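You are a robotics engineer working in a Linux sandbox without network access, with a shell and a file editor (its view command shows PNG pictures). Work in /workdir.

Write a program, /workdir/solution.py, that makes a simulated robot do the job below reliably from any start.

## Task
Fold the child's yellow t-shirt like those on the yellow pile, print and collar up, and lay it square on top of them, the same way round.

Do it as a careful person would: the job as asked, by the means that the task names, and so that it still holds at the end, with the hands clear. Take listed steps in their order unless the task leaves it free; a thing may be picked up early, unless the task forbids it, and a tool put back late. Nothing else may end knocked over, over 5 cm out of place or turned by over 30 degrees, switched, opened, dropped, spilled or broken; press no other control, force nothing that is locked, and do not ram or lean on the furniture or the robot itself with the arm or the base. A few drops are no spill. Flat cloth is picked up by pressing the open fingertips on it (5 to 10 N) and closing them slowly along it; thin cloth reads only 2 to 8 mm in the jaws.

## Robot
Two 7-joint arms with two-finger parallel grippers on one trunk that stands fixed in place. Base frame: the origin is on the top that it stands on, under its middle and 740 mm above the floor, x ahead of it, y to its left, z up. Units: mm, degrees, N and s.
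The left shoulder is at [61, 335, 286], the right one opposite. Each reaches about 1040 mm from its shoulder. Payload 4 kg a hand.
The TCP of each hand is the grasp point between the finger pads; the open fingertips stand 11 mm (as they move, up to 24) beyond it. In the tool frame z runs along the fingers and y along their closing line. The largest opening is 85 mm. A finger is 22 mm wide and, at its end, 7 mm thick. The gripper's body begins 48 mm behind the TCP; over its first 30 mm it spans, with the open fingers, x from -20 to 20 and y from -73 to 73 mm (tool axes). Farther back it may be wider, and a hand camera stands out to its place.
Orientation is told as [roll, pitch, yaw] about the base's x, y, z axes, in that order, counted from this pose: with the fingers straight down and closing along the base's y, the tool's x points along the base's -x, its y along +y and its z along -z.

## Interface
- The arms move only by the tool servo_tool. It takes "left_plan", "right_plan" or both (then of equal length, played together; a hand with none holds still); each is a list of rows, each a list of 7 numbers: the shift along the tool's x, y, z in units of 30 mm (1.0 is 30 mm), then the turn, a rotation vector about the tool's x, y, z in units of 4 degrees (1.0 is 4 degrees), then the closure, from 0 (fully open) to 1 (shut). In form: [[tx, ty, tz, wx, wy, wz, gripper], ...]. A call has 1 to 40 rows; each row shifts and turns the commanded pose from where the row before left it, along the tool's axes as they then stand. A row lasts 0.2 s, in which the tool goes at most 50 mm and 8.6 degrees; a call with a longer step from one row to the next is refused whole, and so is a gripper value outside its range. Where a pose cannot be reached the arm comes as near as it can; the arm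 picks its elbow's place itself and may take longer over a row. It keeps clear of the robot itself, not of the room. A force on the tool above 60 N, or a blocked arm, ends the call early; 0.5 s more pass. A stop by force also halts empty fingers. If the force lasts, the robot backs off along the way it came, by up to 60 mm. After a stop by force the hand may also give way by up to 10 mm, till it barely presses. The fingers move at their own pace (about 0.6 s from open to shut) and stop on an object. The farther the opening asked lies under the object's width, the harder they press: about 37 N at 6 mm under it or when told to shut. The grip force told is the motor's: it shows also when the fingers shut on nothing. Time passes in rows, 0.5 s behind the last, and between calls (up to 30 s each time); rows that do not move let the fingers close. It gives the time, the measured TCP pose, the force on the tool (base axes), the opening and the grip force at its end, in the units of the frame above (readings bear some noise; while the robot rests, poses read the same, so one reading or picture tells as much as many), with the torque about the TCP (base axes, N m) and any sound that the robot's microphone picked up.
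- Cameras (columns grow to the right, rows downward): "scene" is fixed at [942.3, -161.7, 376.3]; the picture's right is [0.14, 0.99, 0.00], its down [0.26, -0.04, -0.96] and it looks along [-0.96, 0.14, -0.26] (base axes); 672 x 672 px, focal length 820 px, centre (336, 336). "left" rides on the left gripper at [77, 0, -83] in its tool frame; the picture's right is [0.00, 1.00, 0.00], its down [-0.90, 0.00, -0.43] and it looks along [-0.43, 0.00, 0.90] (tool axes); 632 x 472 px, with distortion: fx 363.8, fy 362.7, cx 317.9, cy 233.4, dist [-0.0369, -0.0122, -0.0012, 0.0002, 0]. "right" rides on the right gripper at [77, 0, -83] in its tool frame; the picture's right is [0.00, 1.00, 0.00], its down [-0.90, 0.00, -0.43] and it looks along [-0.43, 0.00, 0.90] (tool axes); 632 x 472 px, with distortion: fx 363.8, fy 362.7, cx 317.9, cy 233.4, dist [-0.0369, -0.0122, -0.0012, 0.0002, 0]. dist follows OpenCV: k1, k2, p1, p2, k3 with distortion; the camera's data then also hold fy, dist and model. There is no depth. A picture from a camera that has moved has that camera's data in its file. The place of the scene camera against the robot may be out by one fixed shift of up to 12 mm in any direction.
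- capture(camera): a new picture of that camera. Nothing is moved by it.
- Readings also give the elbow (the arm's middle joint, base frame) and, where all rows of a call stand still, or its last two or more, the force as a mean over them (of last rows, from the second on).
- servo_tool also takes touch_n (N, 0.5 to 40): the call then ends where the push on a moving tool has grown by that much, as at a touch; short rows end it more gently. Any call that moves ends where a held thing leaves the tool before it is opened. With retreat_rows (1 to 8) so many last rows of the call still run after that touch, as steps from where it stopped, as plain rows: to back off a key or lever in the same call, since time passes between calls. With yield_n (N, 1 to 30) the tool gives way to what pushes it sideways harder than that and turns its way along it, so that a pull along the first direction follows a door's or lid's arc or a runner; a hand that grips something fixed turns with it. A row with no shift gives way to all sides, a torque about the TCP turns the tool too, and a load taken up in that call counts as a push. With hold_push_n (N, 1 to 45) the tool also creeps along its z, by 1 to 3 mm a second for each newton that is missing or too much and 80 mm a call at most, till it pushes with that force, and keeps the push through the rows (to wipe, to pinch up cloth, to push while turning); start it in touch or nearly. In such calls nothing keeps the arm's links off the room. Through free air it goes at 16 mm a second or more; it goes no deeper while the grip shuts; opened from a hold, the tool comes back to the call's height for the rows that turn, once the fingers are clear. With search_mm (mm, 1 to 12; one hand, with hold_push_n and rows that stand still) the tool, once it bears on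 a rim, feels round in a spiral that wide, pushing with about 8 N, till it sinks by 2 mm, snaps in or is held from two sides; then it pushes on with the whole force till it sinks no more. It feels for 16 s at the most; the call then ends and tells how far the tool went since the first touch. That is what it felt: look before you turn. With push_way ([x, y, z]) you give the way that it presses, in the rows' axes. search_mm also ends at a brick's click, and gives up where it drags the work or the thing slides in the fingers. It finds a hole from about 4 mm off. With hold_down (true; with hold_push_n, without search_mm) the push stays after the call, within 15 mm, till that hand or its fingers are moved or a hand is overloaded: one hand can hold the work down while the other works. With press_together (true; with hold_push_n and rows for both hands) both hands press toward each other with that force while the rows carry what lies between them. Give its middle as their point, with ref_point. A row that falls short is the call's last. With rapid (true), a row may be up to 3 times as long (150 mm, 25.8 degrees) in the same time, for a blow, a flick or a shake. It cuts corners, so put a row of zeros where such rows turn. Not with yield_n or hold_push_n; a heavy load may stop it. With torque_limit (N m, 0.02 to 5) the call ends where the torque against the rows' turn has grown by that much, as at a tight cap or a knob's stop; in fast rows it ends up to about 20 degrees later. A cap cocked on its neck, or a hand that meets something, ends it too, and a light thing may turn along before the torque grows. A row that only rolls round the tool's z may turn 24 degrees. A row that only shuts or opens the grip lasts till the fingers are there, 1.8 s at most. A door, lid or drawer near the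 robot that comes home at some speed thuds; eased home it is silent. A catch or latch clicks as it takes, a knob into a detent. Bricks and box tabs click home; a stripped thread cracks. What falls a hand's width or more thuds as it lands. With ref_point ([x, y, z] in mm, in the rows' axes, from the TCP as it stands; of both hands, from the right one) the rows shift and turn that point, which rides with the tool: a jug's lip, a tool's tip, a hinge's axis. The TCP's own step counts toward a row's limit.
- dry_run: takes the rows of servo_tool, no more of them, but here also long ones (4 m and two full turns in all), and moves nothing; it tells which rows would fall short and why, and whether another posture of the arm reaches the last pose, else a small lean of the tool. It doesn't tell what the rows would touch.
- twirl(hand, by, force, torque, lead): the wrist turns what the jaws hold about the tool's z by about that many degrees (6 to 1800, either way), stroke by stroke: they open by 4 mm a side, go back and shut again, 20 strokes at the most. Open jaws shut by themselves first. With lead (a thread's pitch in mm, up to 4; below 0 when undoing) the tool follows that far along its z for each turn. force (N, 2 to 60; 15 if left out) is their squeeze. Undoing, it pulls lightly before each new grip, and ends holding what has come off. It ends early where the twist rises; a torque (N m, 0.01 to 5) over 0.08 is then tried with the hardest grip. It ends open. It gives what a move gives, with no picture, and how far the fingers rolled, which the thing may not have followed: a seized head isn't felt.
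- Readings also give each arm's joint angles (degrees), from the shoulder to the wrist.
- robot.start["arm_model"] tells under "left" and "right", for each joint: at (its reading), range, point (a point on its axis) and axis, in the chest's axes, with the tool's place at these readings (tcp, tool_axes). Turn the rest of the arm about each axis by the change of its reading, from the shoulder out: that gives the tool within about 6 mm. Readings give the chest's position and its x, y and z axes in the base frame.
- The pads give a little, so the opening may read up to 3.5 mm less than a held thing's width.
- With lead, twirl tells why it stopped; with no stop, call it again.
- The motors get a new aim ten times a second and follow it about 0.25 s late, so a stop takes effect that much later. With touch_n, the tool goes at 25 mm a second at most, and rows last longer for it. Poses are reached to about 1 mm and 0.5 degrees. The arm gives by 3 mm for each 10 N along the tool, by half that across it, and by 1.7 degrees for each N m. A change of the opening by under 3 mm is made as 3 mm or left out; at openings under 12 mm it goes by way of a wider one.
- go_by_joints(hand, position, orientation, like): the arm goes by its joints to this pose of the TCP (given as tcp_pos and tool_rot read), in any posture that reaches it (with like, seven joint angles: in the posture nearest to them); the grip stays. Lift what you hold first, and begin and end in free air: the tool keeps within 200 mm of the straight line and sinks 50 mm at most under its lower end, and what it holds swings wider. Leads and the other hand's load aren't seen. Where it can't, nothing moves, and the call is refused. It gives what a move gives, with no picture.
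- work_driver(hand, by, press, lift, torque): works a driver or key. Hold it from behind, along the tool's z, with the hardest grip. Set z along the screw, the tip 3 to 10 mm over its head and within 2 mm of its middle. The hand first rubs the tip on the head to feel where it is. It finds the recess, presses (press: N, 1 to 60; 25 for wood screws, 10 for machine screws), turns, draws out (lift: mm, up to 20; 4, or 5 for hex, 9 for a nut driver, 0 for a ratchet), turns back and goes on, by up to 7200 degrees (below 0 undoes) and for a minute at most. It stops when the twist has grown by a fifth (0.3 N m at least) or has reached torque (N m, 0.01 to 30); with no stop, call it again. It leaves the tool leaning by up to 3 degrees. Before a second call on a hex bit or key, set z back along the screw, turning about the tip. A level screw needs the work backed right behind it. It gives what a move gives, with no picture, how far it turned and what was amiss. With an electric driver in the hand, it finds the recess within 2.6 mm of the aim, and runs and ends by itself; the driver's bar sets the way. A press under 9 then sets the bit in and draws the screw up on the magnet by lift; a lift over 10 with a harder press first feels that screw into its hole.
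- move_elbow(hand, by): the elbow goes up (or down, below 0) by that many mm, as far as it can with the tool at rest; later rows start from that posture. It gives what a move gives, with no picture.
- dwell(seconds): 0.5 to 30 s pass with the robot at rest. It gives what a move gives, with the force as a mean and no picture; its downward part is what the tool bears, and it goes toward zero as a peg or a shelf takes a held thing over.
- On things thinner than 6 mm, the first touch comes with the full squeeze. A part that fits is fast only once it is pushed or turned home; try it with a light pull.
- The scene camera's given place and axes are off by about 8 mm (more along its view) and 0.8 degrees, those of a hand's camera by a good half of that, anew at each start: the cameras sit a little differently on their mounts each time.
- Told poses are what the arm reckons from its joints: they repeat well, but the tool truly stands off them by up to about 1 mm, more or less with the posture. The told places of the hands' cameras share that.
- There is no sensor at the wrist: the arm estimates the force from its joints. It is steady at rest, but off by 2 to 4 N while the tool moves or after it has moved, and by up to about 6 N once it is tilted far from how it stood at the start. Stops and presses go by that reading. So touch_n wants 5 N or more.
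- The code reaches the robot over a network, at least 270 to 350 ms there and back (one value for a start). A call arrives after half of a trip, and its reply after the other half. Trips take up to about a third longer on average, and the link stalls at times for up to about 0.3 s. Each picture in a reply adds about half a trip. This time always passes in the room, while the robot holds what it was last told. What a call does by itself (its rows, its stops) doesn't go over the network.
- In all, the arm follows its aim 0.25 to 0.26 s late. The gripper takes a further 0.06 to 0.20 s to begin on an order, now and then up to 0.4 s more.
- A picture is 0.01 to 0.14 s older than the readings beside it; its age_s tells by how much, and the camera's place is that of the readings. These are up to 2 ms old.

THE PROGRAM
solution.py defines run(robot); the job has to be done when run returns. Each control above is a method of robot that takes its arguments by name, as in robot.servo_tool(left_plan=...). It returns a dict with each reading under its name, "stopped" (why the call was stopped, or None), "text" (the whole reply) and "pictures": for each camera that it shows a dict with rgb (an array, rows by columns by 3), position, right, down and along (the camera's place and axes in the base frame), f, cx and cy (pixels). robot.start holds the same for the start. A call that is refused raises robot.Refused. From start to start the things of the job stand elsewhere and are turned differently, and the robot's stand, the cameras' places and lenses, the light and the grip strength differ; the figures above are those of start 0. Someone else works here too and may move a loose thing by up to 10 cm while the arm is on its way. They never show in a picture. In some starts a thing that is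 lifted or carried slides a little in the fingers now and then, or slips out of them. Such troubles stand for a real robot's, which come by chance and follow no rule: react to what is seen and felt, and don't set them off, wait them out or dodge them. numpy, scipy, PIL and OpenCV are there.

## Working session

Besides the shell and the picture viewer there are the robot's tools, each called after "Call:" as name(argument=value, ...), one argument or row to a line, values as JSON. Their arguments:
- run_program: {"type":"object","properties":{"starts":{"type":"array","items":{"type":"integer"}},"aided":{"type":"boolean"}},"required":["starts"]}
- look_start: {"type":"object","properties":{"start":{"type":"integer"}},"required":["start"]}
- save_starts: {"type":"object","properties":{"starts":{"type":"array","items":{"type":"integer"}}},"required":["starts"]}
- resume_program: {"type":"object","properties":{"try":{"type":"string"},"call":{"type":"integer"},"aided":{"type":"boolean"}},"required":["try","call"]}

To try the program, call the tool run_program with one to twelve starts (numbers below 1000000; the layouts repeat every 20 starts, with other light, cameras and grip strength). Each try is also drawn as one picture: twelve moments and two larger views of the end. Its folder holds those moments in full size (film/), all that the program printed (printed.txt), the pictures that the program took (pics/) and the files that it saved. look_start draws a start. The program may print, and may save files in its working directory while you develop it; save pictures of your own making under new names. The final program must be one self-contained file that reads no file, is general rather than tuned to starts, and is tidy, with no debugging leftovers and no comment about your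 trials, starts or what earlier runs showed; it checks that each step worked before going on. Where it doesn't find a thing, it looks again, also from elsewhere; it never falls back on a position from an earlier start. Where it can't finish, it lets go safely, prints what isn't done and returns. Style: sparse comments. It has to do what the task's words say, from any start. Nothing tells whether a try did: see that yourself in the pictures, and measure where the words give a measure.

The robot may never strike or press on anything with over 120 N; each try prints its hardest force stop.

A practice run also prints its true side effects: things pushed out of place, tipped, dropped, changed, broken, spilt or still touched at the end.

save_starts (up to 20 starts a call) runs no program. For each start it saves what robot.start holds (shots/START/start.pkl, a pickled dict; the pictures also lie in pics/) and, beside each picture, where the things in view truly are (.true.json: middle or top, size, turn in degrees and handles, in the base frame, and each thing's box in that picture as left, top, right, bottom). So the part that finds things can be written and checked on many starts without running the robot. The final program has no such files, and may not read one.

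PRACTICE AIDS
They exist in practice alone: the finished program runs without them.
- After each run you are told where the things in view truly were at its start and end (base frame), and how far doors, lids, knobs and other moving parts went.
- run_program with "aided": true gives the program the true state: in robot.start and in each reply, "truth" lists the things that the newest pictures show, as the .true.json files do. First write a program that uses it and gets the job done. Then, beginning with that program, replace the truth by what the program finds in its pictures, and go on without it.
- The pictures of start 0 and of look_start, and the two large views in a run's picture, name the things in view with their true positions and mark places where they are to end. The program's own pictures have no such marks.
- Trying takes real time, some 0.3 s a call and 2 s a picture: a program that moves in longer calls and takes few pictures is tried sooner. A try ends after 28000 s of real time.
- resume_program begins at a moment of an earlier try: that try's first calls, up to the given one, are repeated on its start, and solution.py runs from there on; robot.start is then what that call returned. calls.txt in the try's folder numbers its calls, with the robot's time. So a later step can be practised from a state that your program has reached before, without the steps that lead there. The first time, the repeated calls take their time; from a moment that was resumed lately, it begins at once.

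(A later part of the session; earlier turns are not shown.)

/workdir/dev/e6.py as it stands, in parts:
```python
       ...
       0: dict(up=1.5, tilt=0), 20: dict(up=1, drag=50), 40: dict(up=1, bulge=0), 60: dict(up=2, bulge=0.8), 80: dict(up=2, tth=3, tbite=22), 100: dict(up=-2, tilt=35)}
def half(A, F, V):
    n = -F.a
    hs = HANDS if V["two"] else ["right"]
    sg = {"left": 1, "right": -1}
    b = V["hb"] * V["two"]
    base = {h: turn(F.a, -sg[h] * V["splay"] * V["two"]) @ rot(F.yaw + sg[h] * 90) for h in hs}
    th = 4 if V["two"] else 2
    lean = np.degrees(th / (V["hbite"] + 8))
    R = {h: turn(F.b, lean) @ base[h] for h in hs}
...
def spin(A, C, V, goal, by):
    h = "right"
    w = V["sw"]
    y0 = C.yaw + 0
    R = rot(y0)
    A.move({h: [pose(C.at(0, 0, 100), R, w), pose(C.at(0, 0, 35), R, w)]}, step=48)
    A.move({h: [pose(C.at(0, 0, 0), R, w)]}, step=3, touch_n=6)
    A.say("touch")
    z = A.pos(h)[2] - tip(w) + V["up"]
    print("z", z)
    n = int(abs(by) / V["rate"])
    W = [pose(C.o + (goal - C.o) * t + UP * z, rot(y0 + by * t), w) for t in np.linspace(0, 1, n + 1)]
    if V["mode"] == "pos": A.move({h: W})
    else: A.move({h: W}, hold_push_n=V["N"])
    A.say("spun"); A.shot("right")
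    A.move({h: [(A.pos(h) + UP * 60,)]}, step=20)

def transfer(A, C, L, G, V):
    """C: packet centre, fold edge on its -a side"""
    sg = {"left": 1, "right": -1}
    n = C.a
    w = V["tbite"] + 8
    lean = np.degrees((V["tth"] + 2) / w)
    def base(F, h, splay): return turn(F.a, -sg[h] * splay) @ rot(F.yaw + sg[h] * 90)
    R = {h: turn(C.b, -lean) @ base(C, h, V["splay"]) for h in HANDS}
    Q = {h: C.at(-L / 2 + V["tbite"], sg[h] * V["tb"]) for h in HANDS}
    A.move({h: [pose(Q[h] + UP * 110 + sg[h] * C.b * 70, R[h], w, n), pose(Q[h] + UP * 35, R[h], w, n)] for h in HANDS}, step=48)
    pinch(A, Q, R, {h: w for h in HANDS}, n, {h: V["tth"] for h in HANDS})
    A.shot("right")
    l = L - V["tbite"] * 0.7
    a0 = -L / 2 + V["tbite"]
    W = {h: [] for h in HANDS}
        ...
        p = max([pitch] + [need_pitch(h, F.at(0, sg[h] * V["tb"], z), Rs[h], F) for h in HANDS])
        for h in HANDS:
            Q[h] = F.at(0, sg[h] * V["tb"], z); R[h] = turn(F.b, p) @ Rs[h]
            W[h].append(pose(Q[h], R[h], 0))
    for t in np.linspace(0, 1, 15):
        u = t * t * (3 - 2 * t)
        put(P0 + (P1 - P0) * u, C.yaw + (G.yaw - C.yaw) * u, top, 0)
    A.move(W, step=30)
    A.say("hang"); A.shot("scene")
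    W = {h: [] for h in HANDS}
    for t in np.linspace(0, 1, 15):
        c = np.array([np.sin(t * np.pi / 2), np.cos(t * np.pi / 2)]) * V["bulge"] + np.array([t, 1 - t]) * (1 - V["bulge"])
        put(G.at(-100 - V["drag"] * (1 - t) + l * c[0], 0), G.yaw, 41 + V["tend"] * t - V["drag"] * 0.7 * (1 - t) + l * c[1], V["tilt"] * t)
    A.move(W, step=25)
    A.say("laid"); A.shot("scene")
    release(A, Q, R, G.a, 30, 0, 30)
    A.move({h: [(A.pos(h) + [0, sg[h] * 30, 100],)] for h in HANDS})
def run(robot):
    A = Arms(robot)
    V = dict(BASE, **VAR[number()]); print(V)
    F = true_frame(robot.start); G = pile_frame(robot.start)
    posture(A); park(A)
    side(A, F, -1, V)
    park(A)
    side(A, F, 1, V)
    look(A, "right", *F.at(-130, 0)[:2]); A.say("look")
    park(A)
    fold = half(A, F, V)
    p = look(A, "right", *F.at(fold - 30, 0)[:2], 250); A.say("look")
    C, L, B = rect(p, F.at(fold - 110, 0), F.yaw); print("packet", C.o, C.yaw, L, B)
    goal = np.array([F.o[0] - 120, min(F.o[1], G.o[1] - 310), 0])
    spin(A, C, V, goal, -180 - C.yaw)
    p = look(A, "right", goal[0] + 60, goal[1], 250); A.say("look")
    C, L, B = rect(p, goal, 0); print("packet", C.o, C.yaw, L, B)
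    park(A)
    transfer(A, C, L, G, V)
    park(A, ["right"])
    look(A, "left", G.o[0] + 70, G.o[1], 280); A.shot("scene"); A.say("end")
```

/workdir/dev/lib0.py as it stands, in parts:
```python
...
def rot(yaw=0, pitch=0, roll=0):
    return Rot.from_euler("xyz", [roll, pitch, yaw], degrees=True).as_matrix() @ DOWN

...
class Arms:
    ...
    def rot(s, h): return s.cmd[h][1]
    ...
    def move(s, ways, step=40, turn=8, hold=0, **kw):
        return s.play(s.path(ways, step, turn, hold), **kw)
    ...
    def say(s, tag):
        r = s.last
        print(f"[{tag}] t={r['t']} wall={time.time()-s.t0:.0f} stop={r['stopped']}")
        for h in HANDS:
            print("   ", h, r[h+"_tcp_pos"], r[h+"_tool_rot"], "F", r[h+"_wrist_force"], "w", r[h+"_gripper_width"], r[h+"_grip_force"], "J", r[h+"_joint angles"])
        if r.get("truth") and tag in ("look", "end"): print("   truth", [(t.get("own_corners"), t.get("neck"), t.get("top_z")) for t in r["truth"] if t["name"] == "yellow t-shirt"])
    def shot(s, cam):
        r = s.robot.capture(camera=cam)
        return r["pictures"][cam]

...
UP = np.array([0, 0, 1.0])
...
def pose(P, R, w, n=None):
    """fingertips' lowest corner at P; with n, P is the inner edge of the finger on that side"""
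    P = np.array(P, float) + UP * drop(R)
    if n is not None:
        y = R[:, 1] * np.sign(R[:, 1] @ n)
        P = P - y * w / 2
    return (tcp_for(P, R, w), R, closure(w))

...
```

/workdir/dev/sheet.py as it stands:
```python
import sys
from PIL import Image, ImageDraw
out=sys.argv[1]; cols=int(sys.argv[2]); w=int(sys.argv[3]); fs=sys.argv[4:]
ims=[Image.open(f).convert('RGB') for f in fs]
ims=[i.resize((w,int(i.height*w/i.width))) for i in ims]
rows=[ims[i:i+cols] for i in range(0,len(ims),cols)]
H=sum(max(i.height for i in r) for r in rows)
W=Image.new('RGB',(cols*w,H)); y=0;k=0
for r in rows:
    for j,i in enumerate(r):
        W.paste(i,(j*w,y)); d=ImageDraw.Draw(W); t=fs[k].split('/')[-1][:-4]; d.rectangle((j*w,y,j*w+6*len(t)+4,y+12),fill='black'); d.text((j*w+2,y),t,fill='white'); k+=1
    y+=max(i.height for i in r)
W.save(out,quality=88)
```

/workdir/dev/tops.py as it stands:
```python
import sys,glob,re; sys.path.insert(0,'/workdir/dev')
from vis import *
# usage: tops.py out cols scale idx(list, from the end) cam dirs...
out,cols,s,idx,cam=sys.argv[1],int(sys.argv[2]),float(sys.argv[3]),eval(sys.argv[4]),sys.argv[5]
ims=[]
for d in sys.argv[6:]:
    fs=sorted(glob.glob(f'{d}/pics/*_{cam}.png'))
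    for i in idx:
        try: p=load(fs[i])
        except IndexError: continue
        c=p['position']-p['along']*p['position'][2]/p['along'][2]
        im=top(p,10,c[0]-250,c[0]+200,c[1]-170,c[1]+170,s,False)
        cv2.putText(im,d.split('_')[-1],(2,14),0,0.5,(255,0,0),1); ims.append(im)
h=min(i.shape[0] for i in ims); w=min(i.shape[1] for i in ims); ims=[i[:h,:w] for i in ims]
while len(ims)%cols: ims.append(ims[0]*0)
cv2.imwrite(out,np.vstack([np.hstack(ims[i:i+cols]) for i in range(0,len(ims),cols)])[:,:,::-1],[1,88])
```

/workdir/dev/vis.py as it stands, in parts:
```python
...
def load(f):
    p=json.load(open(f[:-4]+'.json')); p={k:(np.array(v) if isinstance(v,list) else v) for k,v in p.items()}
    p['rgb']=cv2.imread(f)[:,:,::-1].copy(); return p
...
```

View /workdir/v/a.jpg

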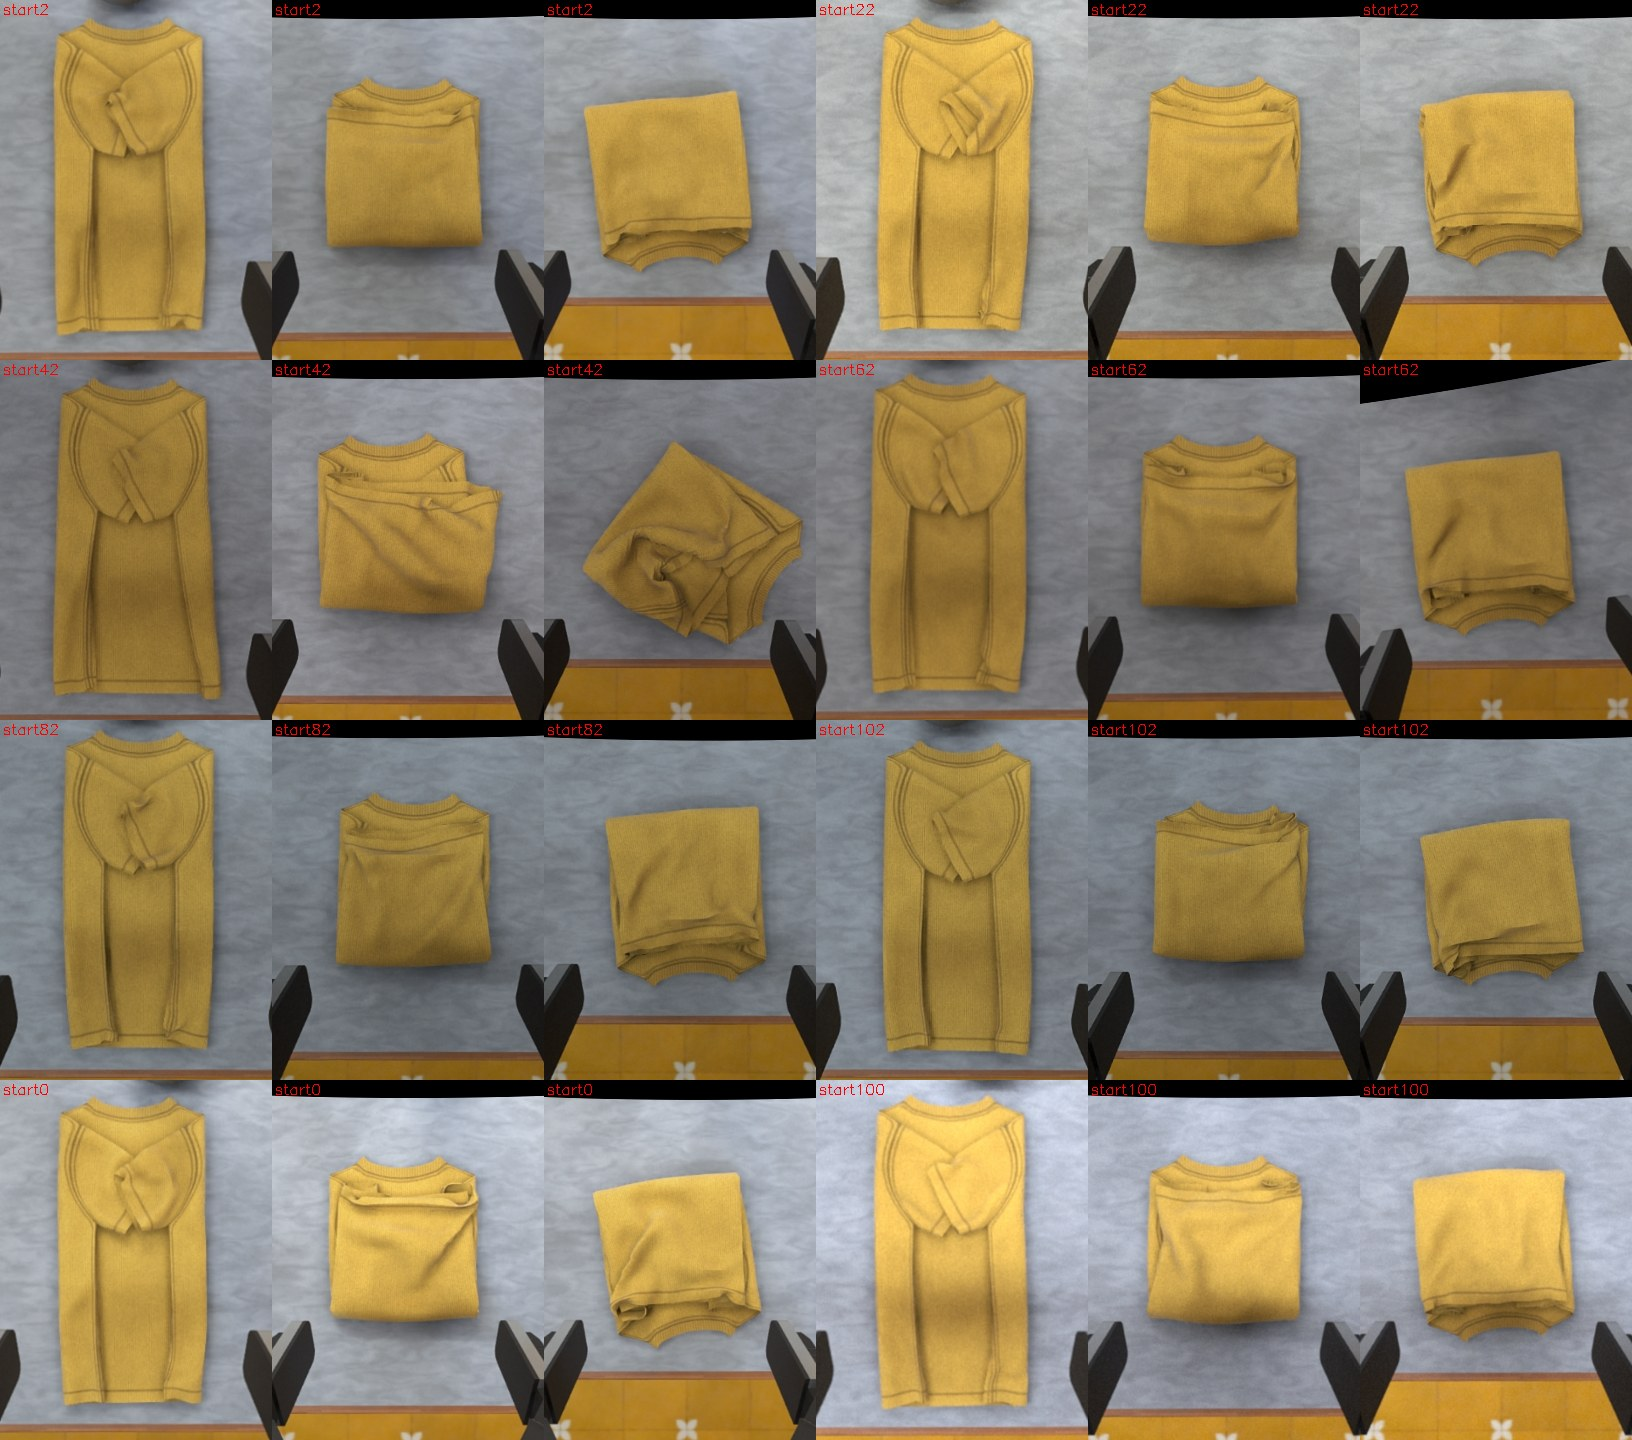

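```bash
cd /workdir && python - <<'E'
e=open('dev/e6.py').read()
i=e.index('def half')
e='''
BASE = dict(bite=22, sbite=24, k=0.55, sshort=16, two=1, hb=68, splay=21, hbite=25, hk=0.7, chest=212, hend=20, hbrush=35, neck=260,
            mode="pos", up=-1, sw=85, rate=6, tbite=28, tth=7, lean=10, bulge=0.4, tilt=20, drag=20, tb=67, tend=16)
VAR = {2: {}, 22: dict(lean=5, hend=14), 42: dict(lean=0, hbrush=50), 62: dict(tbite=22, hbite=20), 82: dict(tbite=36, hk=0.55), 102: dict(tth=4, hk=0.55, hend=14),
       0: dict(tilt=0, hbite=20, hk=0.55), 20: dict(drag=50, hend=26), 40: dict(bulge=0, hend=10), 60: dict(bulge=0.8, hbite=18), 80: dict(drag=0, hb=66), 100: dict(tilt=35, tend=10)}
'''+e[i:]
e=e.replace('''    lean = np.degrees((V["tth"] + 2) / w)
    def base''','''    lean = V["lean"]
    def base''')
e=e.replace('''    if V["mode"] == "pos": A.move({h: W})''','''    W += [pose(goal + (np.array([420, 0, 0]) - goal) * t + UP * z, rot(y0 + by), w) for t in np.linspace(0, 1, 7)[1:]]
    if V["mode"] == "pos": A.move({h: W})''')
e=e.replace('''A.say("spun"); A.shot("right")''','''A.say("spun")''')
e=e.replace('''goal = np.array([F.o[0] - 120, min(F.o[1], G.o[1] - 310), 0])''','''goal = np.array([360, min(0, G.o[1] - 290), 0])''')
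e=e.replace('''-180 - C.yaw)
''','''-186 - C.yaw)
    goal = np.array([420, 0, 0])
''')
e=e.replace('''goal[0] + 60, goal[1], 250)''','''goal[0] + 30, goal[1], 250)''')
e=e.replace('''    A.say("hang"); A.shot("scene")''','''    A.say("hang"); A.shot("scene"); A.shot("left")''')
open('dev/e6.py','w').write(e)
E
cat dev/lib0.py dev/e6.py > solution.py; python -c "import solution"
```

```text
(no output)
```

Call:
run_program(
  starts=[2,22,42,62,82,102,0,20,40,60,80,100],
  aided=true,
)

```text
start 2: the program ran to its end; ended at 105 s after 48 calls; force stops 0; side effects: none; picture: runs/009_start2/film.png
truly, at the start (base frame, mm): yellow t-shirt middle [255.0, 10.0, 2.0], its own corners (two of the hem, then the upper outer ends) [[460.0, 161.0, 2.0], [460.0, -141.0, 3.0], [154.0, -220.0, 3.0], [154.0, 240.0, 3.0]], the middle of its top edge [75.0, 10.0, 2.0], 100% lying open; folded yellow t-shirt middle [357.0, 339.0, 30.0], turned 88.0 degrees; folded yellow t-shirt middle [363.0, 333.0, 10.0], turned 85.0 degrees
truly, at the end (base frame, mm): yellow t-shirt middle [408.0, -6.0, 10.0], its own corners (two of the hem, then the upper outer ends) [[489.0, -58.0, 10.0], [488.0, 24.0, 6.0], [437.0, -34.0, 10.0], [437.0, 19.0, 12.0]], the middle of its top edge [518.0, -9.0, -2.0], 32% lying open; folded yellow t-shirt middle [357.0, 339.0, 30.0], turned 88.0 degrees; folded yellow t-shirt middle [363.0, 333.0, 10.0], turned 85.0 degrees; indigo packet middle [265.0, -510.0, 11.0], turned 98.0 degrees; brown mailer right inner wall middle [338.0, -623.0, 2.0], turned to 0.0 degrees (shut 90.0, open 0.0); brown mailer right wall top middle [338.0, -658.0, 2.0], turned to 0.0 degrees (shut 90.0, open 0.0); brown mailer right outer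 wall middle [338.0, -694.0, 2.0], turned to -0.0 degrees (shut 90.0, open 0.0)
truly, parts that move: brown mailer right inner wall turns from 90 (shut) to 0 (open) degrees: 0 at the start, 0 to 0 on the way, 0 at the end; brown mailer right wall top turns from 90 (shut) to 0 (open) degrees: 0 at the start, 0 to 0 on the way, 0 at the end; brown mailer right outer wall turns from 90 (shut) to 0 (open) degrees: -0 at the start, -0 to -0 on the way, -0 at the end

start 22: the program ran to its end; ended at 102 s after 48 calls; force stops 0; side effects: none; picture: runs/009_start22/film.png
truly, at the start (base frame, mm): yellow t-shirt middle [255.0, 10.0, 2.0], its own corners (two of the hem, then the upper outer ends) [[460.0, 161.0, 2.0], [460.0, -141.0, 3.0], [154.0, -220.0, 3.0], [154.0, 240.0, 3.0]], the middle of its top edge [75.0, 10.0, 2.0], 100% lying open; folded yellow t-shirt middle [357.0, 339.0, 30.0], turned 88.0 degrees; folded yellow t-shirt middle [363.0, 333.0, 10.0], turned 85.0 degrees
truly, at the end (base frame, mm): yellow t-shirt middle [408.0, 5.0, 10.0], its own corners (two of the hem, then the upper outer ends) [[490.0, -47.0, 10.0], [493.0, 46.0, 8.0], [434.0, -30.0, 8.0], [433.0, 35.0, 11.0]], the middle of its top edge [516.0, 5.0, -1.0], 31% lying open; folded yellow t-shirt middle [357.0, 339.0, 30.0], turned 88.0 degrees; folded yellow t-shirt middle [363.0, 333.0, 10.0], turned 85.0 degrees; indigo packet middle [265.0, -510.0, 11.0], turned 98.0 degrees; brown mailer right inner wall middle [338.0, -623.0, 2.0], turned to 0.0 degrees (shut 90.0, open 0.0); brown mailer right wall top middle [338.0, -658.0, 2.0], turned to 0.0 degrees (shut 90.0, open 0.0); brown mailer right outer wall middle [338.0, -694.0, 2.0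], turned to -0.0 degrees (shut 90.0, open 0.0)
truly, parts that move: brown mailer right inner wall turns from 90 (shut) to 0 (open) degrees: 0 at the start, 0 to 0 on the way, 0 at the end; brown mailer right wall top turns from 90 (shut) to 0 (open) degrees: 0 at the start, 0 to 0 on the way, 0 at the end; brown mailer right outer wall turns from 90 (shut) to 0 (open) degrees: -0 at the start, -0 to -0 on the way, -0 at the end

start 42: the program ran to its end; ended at 105 s after 48 calls; force stops 0; side effects: none; picture: runs/009_start42/film.png
truly, at the start (base frame, mm): yellow t-shirt middle [255.0, 10.0, 2.0], its own corners (two of the hem, then the upper outer ends) [[460.0, 161.0, 2.0], [460.0, -141.0, 3.0], [154.0, -220.0, 3.0], [154.0, 240.0, 3.0]], the middle of its top edge [75.0, 10.0, 2.0], 100% lying open; folded yellow t-shirt middle [357.0, 339.0, 30.0], turned 88.0 degrees; folded yellow t-shirt middle [363.0, 333.0, 10.0], turned 85.0 degrees
truly, at the end (base frame, mm): yellow t-shirt middle [414.0, -6.0, 10.0], its own corners (two of the hem, then the upper outer ends) [[498.0, -42.0, 7.0], [497.0, 30.0, 6.0], [439.0, -39.0, 6.0], [441.0, 14.0, 14.0]], the middle of its top edge [519.0, -14.0, -3.0], 32% lying open; folded yellow t-shirt middle [357.0, 339.0, 30.0], turned 88.0 degrees; folded yellow t-shirt middle [363.0, 333.0, 10.0], turned 85.0 degrees; indigo packet middle [265.0, -510.0, 11.0], turned 98.0 degrees; brown mailer right inner wall middle [338.0, -623.0, 2.0], turned to 0.0 degrees (shut 90.0, open 0.0); brown mailer right wall top middle [338.0, -658.0, 2.0], turned to 0.0 degrees (shut 90.0, open 0.0); brown mailer right outer wall middle [338.0, -694.0, 2.0], turned to -0.0 degrees (shut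 90.0, open 0.0)
truly, parts that move: brown mailer right inner wall turns from 90 (shut) to 0 (open) degrees: 0 at the start, 0 to 0 on the way, 0 at the end; brown mailer right wall top turns from 90 (shut) to 0 (open) degrees: 0 at the start, 0 to 0 on the way, 0 at the end; brown mailer right outer wall turns from 90 (shut) to 0 (open) degrees: -0 at the start, -0 to -0 on the way, -0 at the end

start 62: the program ran to its end; ended at 109 s after 48 calls; force stops 0; side effects: none; picture: runs/009_start62/film.png
truly, at the start (base frame, mm): yellow t-shirt middle [255.0, 10.0, 2.0], its own corners (two of the hem, then the upper outer ends) [[460.0, 161.0, 2.0], [460.0, -141.0, 3.0], [154.0, -220.0, 3.0], [154.0, 240.0, 3.0]], the middle of its top edge [75.0, 10.0, 2.0], 100% lying open; folded yellow t-shirt middle [357.0, 339.0, 30.0], turned 88.0 degrees; folded yellow t-shirt middle [363.0, 333.0, 10.0], turned 85.0 degrees
truly, at the end (base frame, mm): yellow t-shirt middle [407.0, -4.0, 11.0], its own corners (two of the hem, then the upper outer ends) [[485.0, -59.0, 10.0], [491.0, 39.0, 7.0], [432.0, -26.0, 11.0], [435.0, 17.0, 14.0]], the middle of its top edge [515.0, -9.0, 0.0], 33% lying open; folded yellow t-shirt middle [357.0, 339.0, 30.0], turned 88.0 degrees; folded yellow t-shirt middle [363.0, 333.0, 10.0], turned 85.0 degrees; indigo packet middle [265.0, -510.0, 11.0], turned 98.0 degrees; brown mailer right inner wall middle [338.0, -623.0, 2.0], turned to 0.0 degrees (shut 90.0, open 0.0); brown mailer right wall top middle [338.0, -658.0, 2.0], turned to 0.0 degrees (shut 90.0, open 0.0); brown mailer right outer wall middle [338.0, -694.0, 2.0], turned to -0.0 degrees (shut 90.0, open 0.0)
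truly, parts that move: brown mailer right inner wall turns from 90 (shut) to 0 (open) degrees: 0 at the start, 0 to 0 on the way, 0 at the end; brown mailer right wall top turns from 90 (shut) to 0 (open) degrees: 0 at the start, 0 to 0 on the way, 0 at the end; brown mailer right outer wall turns from 90 (shut) to 0 (open) degrees: -0 at the start, -0 to -0 on the way, -0 at the end

start 82: the program ran to its end; ended at 110 s after 48 calls; force stops 0; side effects: none; picture: runs/009_start82/film.png
truly, at the start (base frame, mm): yellow t-shirt middle [255.0, 10.0, 2.0], its own corners (two of the hem, then the upper outer ends) [[460.0, 161.0, 2.0], [460.0, -141.0, 3.0], [154.0, -220.0, 3.0], [154.0, 240.0, 3.0]], the middle of its top edge [75.0, 10.0, 2.0], 100% lying open; folded yellow t-shirt middle [357.0, 339.0, 30.0], turned 88.0 degrees; folded yellow t-shirt middle [363.0, 333.0, 10.0], turned 85.0 degrees
truly, at the end (base frame, mm): yellow t-shirt middle [405.0, 2.0, 11.0], its own corners (two of the hem, then the upper outer ends) [[483.0, -33.0, 7.0], [492.0, 46.0, 8.0], [427.0, -21.0, 11.0], [438.0, 19.0, 11.0]], the middle of its top edge [513.0, 3.0, 1.0], 33% lying open; folded yellow t-shirt middle [357.0, 339.0, 30.0], turned 88.0 degrees; folded yellow t-shirt middle [363.0, 333.0, 10.0], turned 85.0 degrees; indigo packet middle [265.0, -510.0, 11.0], turned 98.0 degrees; brown mailer right inner wall middle [338.0, -623.0, 2.0], turned to 0.0 degrees (shut 90.0, open 0.0); brown mailer right wall top middle [338.0, -658.0, 2.0], turned to 0.0 degrees (shut 90.0, open 0.0); brown mailer right outer wall middle [338.0, -694.0, 2.0], turned to -0.0 degrees (shut 90.0, open 0.0)
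truly, parts that move: brown mailer right inner wall turns from 90 (shut) to 0 (open) degrees: 0 at the start, 0 to 0 on the way, 0 at the end; brown mailer right wall top turns from 90 (shut) to 0 (open) degrees: 0 at the start, 0 to 0 on the way, 0 at the end; brown mailer right outer wall turns from 90 (shut) to 0 (open) degrees: -0 at the start, -0 to -0 on the way, -0 at the end

start 102: the program ran to its end; ended at 107 s after 48 calls; force stops 0; side effects: none; picture: runs/009_start102/film.png
truly, at the start (base frame, mm): yellow t-shirt middle [255.0, 10.0, 2.0], its own corners (two of the hem, then the upper outer ends) [[460.0, 161.0, 2.0], [460.0, -141.0, 3.0], [154.0, -220.0, 3.0], [154.0, 240.0, 3.0]], the middle of its top edge [75.0, 10.0, 2.0], 100% lying open; folded yellow t-shirt middle [357.0, 339.0, 30.0], turned 88.0 degrees; folded yellow t-shirt middle [363.0, 333.0, 10.0], turned 85.0 degrees
truly, at the end (base frame, mm): yellow t-shirt middle [411.0, 4.0, 10.0], its own corners (two of the hem, then the upper outer ends) [[481.0, -53.0, 19.0], [491.0, 34.0, 7.0], [439.0, -29.0, 5.0], [439.0, 20.0, 17.0]], the middle of its top edge [519.0, 2.0, -3.0], 31% lying open; folded yellow t-shirt middle [357.0, 339.0, 30.0], turned 88.0 degrees; folded yellow t-shirt middle [363.0, 333.0, 10.0], turned 85.0 degrees; indigo packet middle [265.0, -510.0, 11.0], turned 98.0 degrees; brown mailer right inner wall middle [338.0, -623.0, 2.0], turned to 0.0 degrees (shut 90.0, open 0.0); brown mailer right wall top middle [338.0, -658.0, 2.0], turned to 0.0 degrees (shut 90.0, open 0.0); brown mailer right outer wall middle [338.0, -694.0, 2.0], turned to -0.0 degrees (shut 90.0, open 0.0)
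truly, parts that move: brown mailer right inner wall turns from 90 (shut) to 0 (open) degrees: 0 at the start, 0 to 0 on the way, 0 at the end; brown mailer right wall top turns from 90 (shut) to 0 (open) degrees: 0 at the start, 0 to 0 on the way, 0 at the end; brown mailer right outer wall turns from 90 (shut) to 0 (open) degrees: -0 at the start, -0 to -0 on the way, -0 at the end

start 0: the program ran to its end; ended at 108 s after 48 calls; force stops 0; side effects: none; picture: runs/009_start0/film.png
truly, at the start (base frame, mm): yellow t-shirt middle [255.0, -40.0, 2.0], its own corners (two of the hem, then the upper outer ends) [[460.0, 111.0, 2.0], [460.0, -191.0, 3.0], [154.0, -270.0, 3.0], [154.0, 190.0, 3.0]], the middle of its top edge [75.0, -40.0, 2.0], 100% lying open; folded yellow t-shirt middle [367.0, 256.0, 30.0], turned 89.0 degrees; folded yellow t-shirt middle [372.0, 250.0, 10.0], turned 86.0 degrees
truly, at the end (base frame, mm): yellow t-shirt middle [406.0, -2.0, 10.0], its own corners (two of the hem, then the upper outer ends) [[483.0, -41.0, 14.0], [492.0, 43.0, 6.0], [430.0, -25.0, 10.0], [439.0, 24.0, 10.0]], the middle of its top edge [514.0, -7.0, 0.0], 32% lying open; folded yellow t-shirt middle [367.0, 256.0, 30.0], turned 89.0 degrees; folded yellow t-shirt middle [372.0, 250.0, 10.0], turned 86.0 degrees; indigo packet middle [265.0, -560.0, 11.0], turned 98.0 degrees; brown mailer right inner wall middle [338.0, -673.0, 2.0], turned to 0.0 degrees (shut 90.0, open 0.0)
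truly, parts that move: brown mailer right inner wall turns from 90 (shut) to 0 (open) degrees: 0 at the start, 0 to 0 on the way, 0 at the end

start 20: the program ran to its end; ended at 106 s after 48 calls; force stops 0; side effects: none; picture: runs/009_start20/film.png
truly, at the start (base frame, mm): yellow t-shirt middle [255.0, -40.0, 2.0], its own corners (two of the hem, then the upper outer ends) [[460.0, 111.0, 2.0], [460.0, -191.0, 3.0], [154.0, -270.0, 3.0], [154.0, 190.0, 3.0]], the middle of its top edge [75.0, -40.0, 2.0], 100% lying open; folded yellow t-shirt middle [367.0, 256.0, 30.0], turned 89.0 degrees; folded yellow t-shirt middle [372.0, 250.0, 10.0], turned 86.0 degrees
truly, at the end (base frame, mm): yellow t-shirt middle [402.0, -8.0, 10.0], its own corners (two of the hem, then the upper outer ends) [[482.0, -39.0, 6.0], [486.0, 25.0, 6.0], [426.0, -42.0, 7.0], [429.0, 11.0, 18.0]], the middle of its top edge [508.0, -15.0, 2.0], 31% lying open; folded yellow t-shirt middle [367.0, 256.0, 30.0], turned 89.0 degrees; folded yellow t-shirt middle [372.0, 250.0, 10.0], turned 86.0 degrees; indigo packet middle [265.0, -560.0, 11.0], turned 98.0 degrees; brown mailer right inner wall middle [338.0, -673.0, 2.0], turned to 0.0 degrees (shut 90.0, open 0.0)
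truly, parts that move: brown mailer right inner wall turns from 90 (shut) to 0 (open) degrees: 0 at the start, 0 to 0 on the way, 0 at the end

start 40: the program ran to its end; ended at 107 s after 47 calls; force stops 0; side effects: none; picture: runs/009_start40/film.png
truly, at the start (base frame, mm): yellow t-shirt middle [255.0, -40.0, 2.0], its own corners (two of the hem, then the upper outer ends) [[460.0, 111.0, 2.0], [460.0, -191.0, 3.0], [154.0, -270.0, 3.0], [154.0, 190.0, 3.0]], the middle of its top edge [75.0, -40.0, 2.0], 100% lying open; folded yellow t-shirt middle [367.0, 256.0, 30.0], turned 89.0 degrees; folded yellow t-shirt middle [372.0, 250.0, 10.0], turned 86.0 degrees
truly, at the end (base frame, mm): yellow t-shirt middle [402.0, -9.0, 11.0], its own corners (two of the hem, then the upper outer ends) [[476.0, -52.0, 8.0], [479.0, 38.0, 15.0], [428.0, -37.0, 7.0], [431.0, 10.0, 16.0]], the middle of its top edge [514.0, -15.0, 0.0], 32% lying open; folded yellow t-shirt middle [367.0, 256.0, 30.0], turned 89.0 degrees; folded yellow t-shirt middle [372.0, 250.0, 10.0], turned 86.0 degrees; indigo packet middle [265.0, -560.0, 11.0], turned 98.0 degrees; brown mailer right inner wall middle [338.0, -673.0, 2.0], turned to 0.0 degrees (shut 90.0, open 0.0)
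truly, parts that move: brown mailer right inner wall turns from 90 (shut) to 0 (open) degrees: 0 at the start, 0 to 0 on the way, 0 at the end

start 60: the program ran to its end; ended at 110 s after 48 calls; force stops 0; side effects: none; picture: runs/009_start60/film.png
truly, at the start (base frame, mm): yellow t-shirt middle [255.0, -40.0, 2.0], its own corners (two of the hem, then the upper outer ends) [[460.0, 111.0, 2.0], [460.0, -191.0, 3.0], [154.0, -270.0, 3.0], [154.0, 190.0, 3.0]], the middle of its top edge [75.0, -40.0, 2.0], 100% lying open; folded yellow t-shirt middle [367.0, 256.0, 30.0], turned 89.0 degrees; folded yellow t-shirt middle [372.0, 250.0, 10.0], turned 86.0 degrees
truly, at the end (base frame, mm): yellow t-shirt middle [406.0, 3.0, 10.0], its own corners (two of the hem, then the upper outer ends) [[479.0, -34.0, 7.0], [485.0, 45.0, 7.0], [434.0, -22.0, 8.0], [442.0, 24.0, 11.0]], the middle of its top edge [516.0, 2.0, -1.0], 33% lying open; folded yellow t-shirt middle [367.0, 256.0, 30.0], turned 89.0 degrees; folded yellow t-shirt middle [372.0, 250.0, 10.0], turned 86.0 degrees; indigo packet middle [265.0, -560.0, 11.0], turned 98.0 degrees; brown mailer right inner wall middle [338.0, -673.0, 2.0], turned to 0.0 degrees (shut 90.0, open 0.0)
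truly, parts that move: brown mailer right inner wall turns from 90 (shut) to 0 (open) degrees: 0 at the start, 0 to 0 on the way, 0 at the end

start 80: the program ran to its end; ended at 106 s after 47 calls; force stops 0; side effects: none; picture: runs/009_start80/film.png
truly, at the start (base frame, mm): yellow t-shirt middle [255.0, -40.0, 2.0], its own corners (two of the hem, then the upper outer ends) [[460.0, 111.0, 2.0], [460.0, -191.0, 3.0], [154.0, -270.0, 3.0], [154.0, 190.0, 3.0]], the middle of its top edge [75.0, -40.0, 2.0], 100% lying open; folded yellow t-shirt middle [367.0, 256.0, 30.0], turned 89.0 degrees; folded yellow t-shirt middle [372.0, 250.0, 10.0], turned 86.0 degrees
truly, at the end (base frame, mm): yellow t-shirt middle [413.0, -2.0, 10.0], its own corners (two of the hem, then the upper outer ends) [[492.0, -66.0, 10.0], [497.0, 50.0, 11.0], [441.0, -29.0, 7.0], [441.0, 15.0, 16.0]], the middle of its top edge [521.0, -6.0, -6.0], 33% lying open; folded yellow t-shirt middle [367.0, 256.0, 30.0], turned 89.0 degrees; folded yellow t-shirt middle [372.0, 250.0, 10.0], turned 86.0 degrees; indigo packet middle [265.0, -560.0, 11.0], turned 98.0 degrees; brown mailer right inner wall middle [338.0, -673.0, 2.0], turned to 0.0 degrees (shut 90.0, open 0.0)
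truly, parts that move: brown mailer right inner wall turns from 90 (shut) to 0 (open) degrees: 0 at the start, 0 to 0 on the way, 0 at the end

start 100: the program ran to its end; ended at 105 s after 48 calls; force stops 0; side effects: none; picture: runs/009_start100/film.png
truly, at the start (base frame, mm): yellow t-shirt middle [255.0, -40.0, 2.0], its own corners (two of the hem, then the upper outer ends) [[460.0, 111.0, 2.0], [460.0, -191.0, 3.0], [154.0, -270.0, 3.0], [154.0, 190.0, 3.0]], the middle of its top edge [75.0, -40.0, 2.0], 100% lying open; folded yellow t-shirt middle [367.0, 256.0, 30.0], turned 89.0 degrees; folded yellow t-shirt middle [372.0, 250.0, 10.0], turned 86.0 degrees
truly, at the end (base frame, mm): yellow t-shirt middle [403.0, 0.0, 10.0], its own corners (two of the hem, then the upper outer ends) [[480.0, -63.0, 15.0], [489.0, 52.0, 7.0], [433.0, -30.0, 5.0], [437.0, 20.0, 13.0]], the middle of its top edge [514.0, 0.0, 0.0], 33% lying open; folded yellow t-shirt middle [367.0, 256.0, 30.0], turned 89.0 degrees; folded yellow t-shirt middle [372.0, 250.0, 10.0], turned 86.0 degrees; indigo packet middle [265.0, -560.0, 11.0], turned 98.0 degrees; brown mailer right inner wall middle [338.0, -673.0, 2.0], turned to 0.0 degrees (shut 90.0, open 0.0)
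truly, parts that move: brown mailer right inner wall turns from 90 (shut) to 0 (open) degrees: 0 at the start, 0 to 0 on the way, 0 at the end
```

```bash
cd /workdir && grep -A14 "^packet" runs/009_start22/log.txt | cut -c1-330 | tail -16
```

```text
   truth [([[490.0, -47.0, 10.0], [493.0, 46.0, 8.0], [434.0, -30.0, 8.0], [433.0, 35.0, 11.0]], [516.0, 5.0, -1.0], 38.0)]
packet [451.2285984   29.67955934   0.        ] 1.5 267.02480424857623 245.8145829703634
   NOTE ['right hand out of reach, approached as far as the arm can: row 6 (row 6: joint 6, 7 at its end (1 is at the shoulder); short by 28.0 mm and 7.0 degrees)']
   NOTE ['right hand out of reach, approached as far as the arm can: row 2 (row 2: joint 6, 7 at its end (1 is at the shoulder); short by 7.0 mm and 1.0 degrees)']
[down] t=86.0 wall=618 stop=None
    left [341.0, 205.3, 155.2] [-6.5, 15.4, 74.8] F [0.5, 2.1, 0.8] w 35.7 0.1 J [-40.1, 20.2, -58.8, 130.0, 3.7, 32.2, 85.3]
    right [353.0, -192.2, 170.5] [6.0, 13.1, -66.2] F [0.1, 0.3, 0.5] w 36.5 0.1 J [62.8, 73.4, 122.3, 126.9, -61.5, 117.3, -175.6]
   NOTE ['right hand out of reach, approached as far as the arm can: row 1 (row 1: joint 6, 7 at its end (1 is at the shoulder); short by 30.0 mm and 3.0 degrees)']
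[shut] t=87.0 wall=620 stop=None
    left [337.7, 187.6, 134.8] [-6.3, 16.5, 77.6] F [2.7, 3.1, 2.5] w 35.7 0.2 J [-32.3, 22.5, -53.8, 132.6, 5.2, 25.5, 79.0]
    right [351.6, -190.5, 167.7] [6.2, 13.5, -66.6] F [0.5, -1.1, 0.1] w 36.5 0.1 J [62.8, 73.6, 122.0, 127.6, -61.9, 117.4, -175.7]
   NOTE ['right hand out of reach, approached as far as the arm can: row 1 (row 1: joint 6, 7 at its end (1 is at the shoulder); short by 25.0 mm and 3.0 degrees)']
[hang] t=90.3 wall=626 stop=None
    left [326.1, 192.3, 126.7] [-6.2, 17.3, 79.4] F [2.4, 1.5, -0.4] w 0.0 33.8 J [-33.6, 22.7, -53.9, 135.7, 4.8, 22.1, 78.6]
    right [329.7, -179.9, 162.6] [6.8, 13.4, -66.5] F [0.9, 0.2, -0.5] w 0.0 34.3 J [66.3, 73.8, 124.0, 131.6, -60.1, 116.6, -175.0]
   NOTE ['right hand out of reach, approached as far as the arm can: row 4 (row 4: joint 6, 7 at its end (1 is at the shoulder); short by 14.0 mm and 1.0 degrees)']
```

```bash
cd /workdir && grep -E "^\[|^    (left|right)" runs/009_start22/log.txt | sed -E 's/ F \[[^]]*\]//; s/ wall.*//' | awk '/^\[/{t=$1;next}{print t,$0}' | cut -c1-150 | head -30; python - <<'E'
import pickle
s=pickle.load(open('/workdir/shots/0/start.pkl','rb'))
import pprint
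pprint.pprint(s['arm_model'],width=200)
E
cat runs/009_start22/calls.txt | cut -c1-110 | sed -n '28,50p'
```

```text
[down]     left [440.0, -133.7, 24.9] [3.9, 0.1, -0.1] w 29.9 0.0 J [31.4, 67.9, -50.2, 65.2, 50.9, 71.5, 99.6]
[down]     right [178.4, -214.9, 27.1] [4.2, 21.9, 1.5] w 32.5 0.3 J [-0.9, 40.7, -31.2, 142.1, 18.9, 21.2, 135.0]
[shut]     left [440.1, -119.5, 26.0] [3.9, -0.2, -0.1] w 2.3 41.4 J [29.7, 66.7, -50.1, 68.5, 51.2, 70.0, 98.9]
[shut]     right [178.7, -199.3, 27.8] [4.3, 21.8, 1.6] w 2.0 15.0 J [1.5, 40.9, -32.3, 141.0, 17.6, 21.5, 133.2]
[over]     left [440.0, -48.9, 35.4] [0.4, -0.1, -0.1] w 2.3 41.7 J [18.1, 60.9, -52.3, 85.1, 52.6, 61.0, 97.2]
[over]     right [169.9, 21.1, 36.3] [0.0, 0.1, 0.0] w 2.0 14.5 J [58.6, 36.5, -19.0, 120.6, 25.3, 26.7, 83.0]
[off]     left [439.3, -4.2, 71.4] [0.0, -0.1, -0.2] w 20.3 0.0 J [11.4, 55.3, -54.7, 91.2, 50.3, 60.9, 99.6]
[off]     right [169.9, 66.3, 72.2] [0.1, -0.1, 0.0] w 20.0 0.1 J [58.2, 35.6, -23.1, 111.2, 22.2, 37.4, 84.7]
[down]     left [179.2, 235.5, 27.0] [-4.0, 23.9, -1.7] w 31.3 0.7 J [-19.7, 52.2, -53.5, 141.0, 48.3, 35.2, 105.4]
[down]     right [439.8, 153.7, 24.7] [-3.8, -0.3, 0.0] w 29.9 0.1 J [47.2, 60.6, -13.4, 61.7, 15.9, 62.3, 118.0]
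[shut]     left [179.8, 219.3, 27.7] [-4.3, 23.8, -2.1] w 1.7 42.1 J [-16.9, 52.4, -54.1, 140.1, 47.5, 34.8, 103.8]
[shut]     right [439.9, 140.3, 26.2] [-3.9, -0.2, 0.1] w 2.3 4.5 J [46.1, 59.2, -13.5, 64.7, 16.2, 60.8, 118.2]
[over]     left [169.6, -0.7, 40.5] [0.0, 0.0, -0.2] w 1.7 43.1 J [42.6, 40.6, -40.9, 123.6, 49.8, 34.0, 59.8]
[over]     right [440.2, 68.8, 36.1] [0.0, -0.2, 0.2] w 2.0 4.9 J [37.5, 50.9, -15.8, 82.9, 16.7, 48.4, 121.3]
[off]     left [169.2, -45.9, 75.7] [-0.1, -0.1, -0.2] w 19.7 0.1 J [42.2, 40.6, -46.4, 114.1, 42.8, 43.9, 65.7]
[off]     right [439.4, 23.7, 71.3] [0.1, -0.3, 0.2] w 20.0 0.1 J [33.1, 44.4, -16.5, 89.4, 15.6, 48.3, 124.7]
[look]     left [400.2, 329.3, 250.1] [0.2, 0.1, 29.8] w 19.7 0.1 J [-51.2, 18.9, -65.5, 107.2, 18.9, 66.1, 129.2]
[look]     right [330.3, 10.4, 330.3] [-0.2, 24.9, 0.0] w 85.3 0.0 J [26.1, 33.2, -27.1, 65.5, -4.7, 100.4, 128.5]
[down]     left [456.9, 86.7, 28.0] [7.4, 20.8, 92.3] w 32.8 0.8 J [-5.9, 51.0, -35.7, 104.5, 9.9, 30.5, 62.2]
[down]     right [456.9, -65.7, 27.9] [-7.4, 20.6, -92.3] w 33.6 0.1 J [12.7, 45.6, -10.4, 103.8, -27.0, 33.3, 92.0]
[shut]     left [440.1, 86.8, 28.9] [7.3, 20.8, 92.6] w 3.5 14.8 J [-5.7, 49.7, -35.7, 107.9, 9.6, 27.9, 61.2]
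[shut]     right [440.3, -66.2, 29.2] [-7.6, 21.0, -92.5] w 6.1 9.7 J [12.0, 44.6, -11.8, 106.9, -27.8, 31.1, 92.7]
[half]     left [334.1, 87.8, 41.1] [0.1, 21.0, 89.7] w 3.5 14.8 J [1.6, 38.7, -32.2, 132.3, 8.5, 4.1, 55.8]
[half]     right [334.5, -66.8, 40.6] [-0.2, 20.9, -89.9] w 6.1 9.5 J [10.3, 37.3, -24.9, 130.6, -38.2, 5.6, 98.6]
[off]     left [289.3, 87.9, 75.5] [0.0, 20.9, 89.7] w 19.7 0.0 J [1.4, 30.8, -37.2, 138.0, 5.7, 4.9, 52.0]
[off]     right [289.4, -66.8, 75.8] [-0.2, 20.9, -89.9] w 20.0 0.0 J [12.7, 28.8, -26.8, 136.2, -39.9, 7.1, 94.1]
[look]     left [400.4, 330.5, 250.2] [0.1, 0.2, 29.8] w 19.7 0.2 J [-53.3, 20.8, -69.3, 107.0, 21.1, 67.1, 126.9]
[look]     right [445.0, 10.1, 250.4] [0.1, 24.9, -0.1] w 85.3 0.0 J [22.0, 49.8, -30.3, 50.5, 5.0, 101.9, 133.9]
[touch]     left [400.4, 330.2, 250.1] [0.2, 0.2, 29.9] w 19.7 0.0 J [-53.3, 20.8, -69.2, 107.0, 21.0, 67.1, 126.9]
[touch]     right [349.6, 16.1, 19.6] [0.1, 0.1, 5.2] w 85.3 1.0 J [30.1, 47.3, -30.4, 104.6, 36.6, 38.3, 103.1]
{'left': {'at': [14.03, 23.86, -26.55, 81.22, 10.68, 77.46, 139.02],
          'axis': [[0.0, 0.0, -1.0], [0.2423, 0.9702, 0.0], [0.3925, -0.098, 0.9145], [0.6133, 0.7689, -0.1808], [0.7373, -0.6394, -0.2181], [0.6552, 0.7554, 0.0001], [-0.0008, 0.0008, -1.0]],
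          'point': [[60.0, 330.0, -128.3], [61.3, 335.2, 0.0], [145.4, 320.8, 192.4], [224.1, 295.2, 386.0], [373.8, 157.1, 341.7], [451.8, 89.2, 318.6], [451.6, 89.2, 151.1]],
          'range': [[-175.0, 175.0], [-126.0, 126.0], [-175.0, 175.0], [2.0, 145.0], [-175.0, 175.0], [-117.0, 117.0], [-175.0, 175.0]],
          'slides': [False, False, False, False, False, False, False],
          'tcp': [451.5, 89.3, 9.1],
          'tool_axes': [[-1.0, -0.0007, 0.0008], [-0.0007, 1.0, 0.0008], [-0.0008, 0.0008, -1.0]]},
 'right': {'at': [-25.59, 27.51, -53.22, 92.28, 22.89, 71.86, 148.26],
           'axis': [[0.0, 0.0, 1.0], [0.432, 0.9019, 0.0], [-0.4166, 0.1995, -0.8869], [-0.382, 0.8469, 0.3699], [-0.8078, -0.5005, 0.3116], [-0.5266, 0.8501, 0.0003], [0.0003, -0.0002, 1.0]],
           'point': [[60.0, -330.0, -128.3], [57.7, -334.8, 0.0], [142.6, -382.6, 186.6], [227.8, -419.1, 375.6], [393.7, -309.4, 313.0], [479.2, -256.3, 280.0], [479.0, -256.1, 112.5]],
           'range': [[-175.0, 175.0], [-126.0, 126.0], [-175.0, 175.0], [2.0, 145.0], [-175.0, 175.0], [-117.0, 117.0], [-175.0, 175.0]],
           'slides': [False, False, False, False, False, False, False],
           'tcp': [479.0, -256.1, -29.5],
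           'tool_axes': [[-1.0, -0.0006, 0.0003], [-0.0006, 1.0, 0.0002], [-0.0003, 0.0002, -1.0]]}}
28 71.8 s servo_tool
29 73.2 s servo_tool
30 78.3 s servo_tool
31 78.6 s capture
32 81.8 s servo_tool
33 84.7 s servo_tool
34 86.0 s servo_tool
35 87.0 s servo_tool
36 87.4 s capture
37 89.1 s servo_tool
38 90.3 s servo_tool
39 90.7 s capture
40 91.1 s capture
41 93.0 s servo_tool
42 93.3 s capture
43 95.0 s servo_tool
44 96.4 s servo_tool
45 98.3 s servo_tool
46 101.4 s servo_tool
47 101.7 s capture
48 102.2 s capture
```

```bash
cd /workdir && for s in 008_start42 009_start42; do grep -E "^\[|^    (left|right)|NOTE" runs/$s/log.txt | sed -E 's/ J \[[^]]*\]//; s/ wall.*//' | awk '/^\[/{t=$1;next}{print t,$0}' | cut -c1-170 | grep -E "shut|over|half|NOTE" | head -13; done; python dev/tops.py v/a.jpg 8 0.55 "[1,2]" right runs/009_start{2,22,42,62,82,102,0,20,40,60,80,100}; python dev/sheet.py v/b.jpg 2 632 runs/009_start2/pics/*_left.png; ls runs/009_start2/pics/*_left.png
```

```text
[shut]     left [440.4, -120.2, 26.4] [3.7, -0.3, 0.2] F [-1.6, -0.7, 4.2] w 2.9 3.7
[shut]     right [179.8, -199.3, 27.9] [4.3, 21.9, 1.5] F [-1.0, -3.2, 4.9] w 2.0 34.2
[over]     left [440.2, -48.7, 36.0] [0.2, -0.2, 0.1] F [-1.0, 1.7, -0.7] w 2.9 3.6
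[over]     right [170.4, 20.9, 36.6] [0.1, 0.0, 0.0] F [0.3, 1.3, 1.1] w 1.7 33.6
[shut]     left [179.8, 219.1, 28.1] [-4.1, 24.1, -1.7] F [0.8, 2.0, 2.8] w 1.7 33.5
[shut]     right [439.8, 140.4, 26.2] [-3.7, -0.1, 0.2] F [0.4, 3.2, 2.5] w 0.0 27.4
[over]     left [170.4, -0.9, 40.1] [0.0, -0.2, 0.1] F [-1.5, -1.4, 1.1] w 1.7 33.6
[over]     right [440.8, 69.3, 35.5] [0.1, 0.0, 0.0] F [0.7, 1.8, 0.8] w 0.0 27.3
[shut]     left [441.1, 87.4, 28.8] [7.4, 21.8, 92.8] F [-0.3, 2.4, -0.7] w 2.0 4.2
[shut]     right [440.9, -66.5, 28.8] [-7.5, 21.9, -92.7] F [-1.4, 0.8, 2.5] w 2.9 33.7
[half]     left [248.8, 87.1, 46.0] [10.6, 21.7, 93.8] F [0.0, 0.8, 1.6] w 2.0 3.9
[half]     right [248.8, -66.3, 46.0] [-10.5, 21.7, -93.8] F [-1.4, -0.6, 0.4] w 2.9 33.9
[look]    NOTE ["stopped in row 12 (right hand): the force on the tool changed by as much as was asked; the commanded pose now lies on the row's line, as far along as the
[shut]     left [440.8, -119.9, 26.3] [3.9, -0.4, 0.2] F [-2.7, -0.6, 3.3] w 3.5 5.6
[shut]     right [179.4, -198.9, 27.7] [4.2, 21.9, 1.6] F [-2.0, -3.2, 6.5] w 1.7 34.2
[over]     left [440.5, -49.3, 36.4] [0.3, -0.2, -0.1] F [0.1, 0.3, 0.0] w 3.5 6.0
[over]     right [170.5, 21.9, 36.3] [0.1, 0.0, -0.2] F [0.8, 0.4, 2.5] w 1.7 33.4
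[shut]     left [179.9, 218.6, 28.2] [-4.3, 23.8, -1.7] F [-1.0, 2.0, 4.8] w 1.7 34.0
[shut]     right [440.4, 139.6, 26.0] [-4.0, 0.0, 0.2] F [1.0, 0.3, 4.1] w 1.2 34.1
[over]     left [169.7, -1.8, 39.8] [0.1, -0.1, 0.1] F [-0.1, 0.9, -0.8] w 1.7 34.0
[over]     right [440.2, 69.2, 36.4] [-0.3, 0.2, -0.2] F [0.5, 1.2, 0.3] w 1.2 33.9
[shut]     left [440.6, 86.0, 29.0] [7.2, 20.7, 92.5] F [1.1, 1.6, 0.2] w 3.5 34.2
[shut]     right [441.0, -66.9, 29.3] [-7.4, 20.7, -92.6] F [0.3, 0.7, 1.5] w 3.5 11.3
[half]     left [335.3, 86.4, 47.6] [0.2, 21.1, 90.0] F [-0.9, -0.9, 0.1] w 3.5 33.7
[half]     right [335.4, -67.1, 47.4] [-0.5, 21.0, -90.1] F [-0.8, -0.3, 1.0] w 3.5 11.4
[look]    NOTE ["stopped in row 12 (right hand): the force on the tool changed by as much as was asked; the commanded pose now lies on the row's line, as far along as the
runs/009_start2/pics/000_left.png
runs/009_start2/pics/054_left.png
runs/009_start2/pics/062_left.png
```

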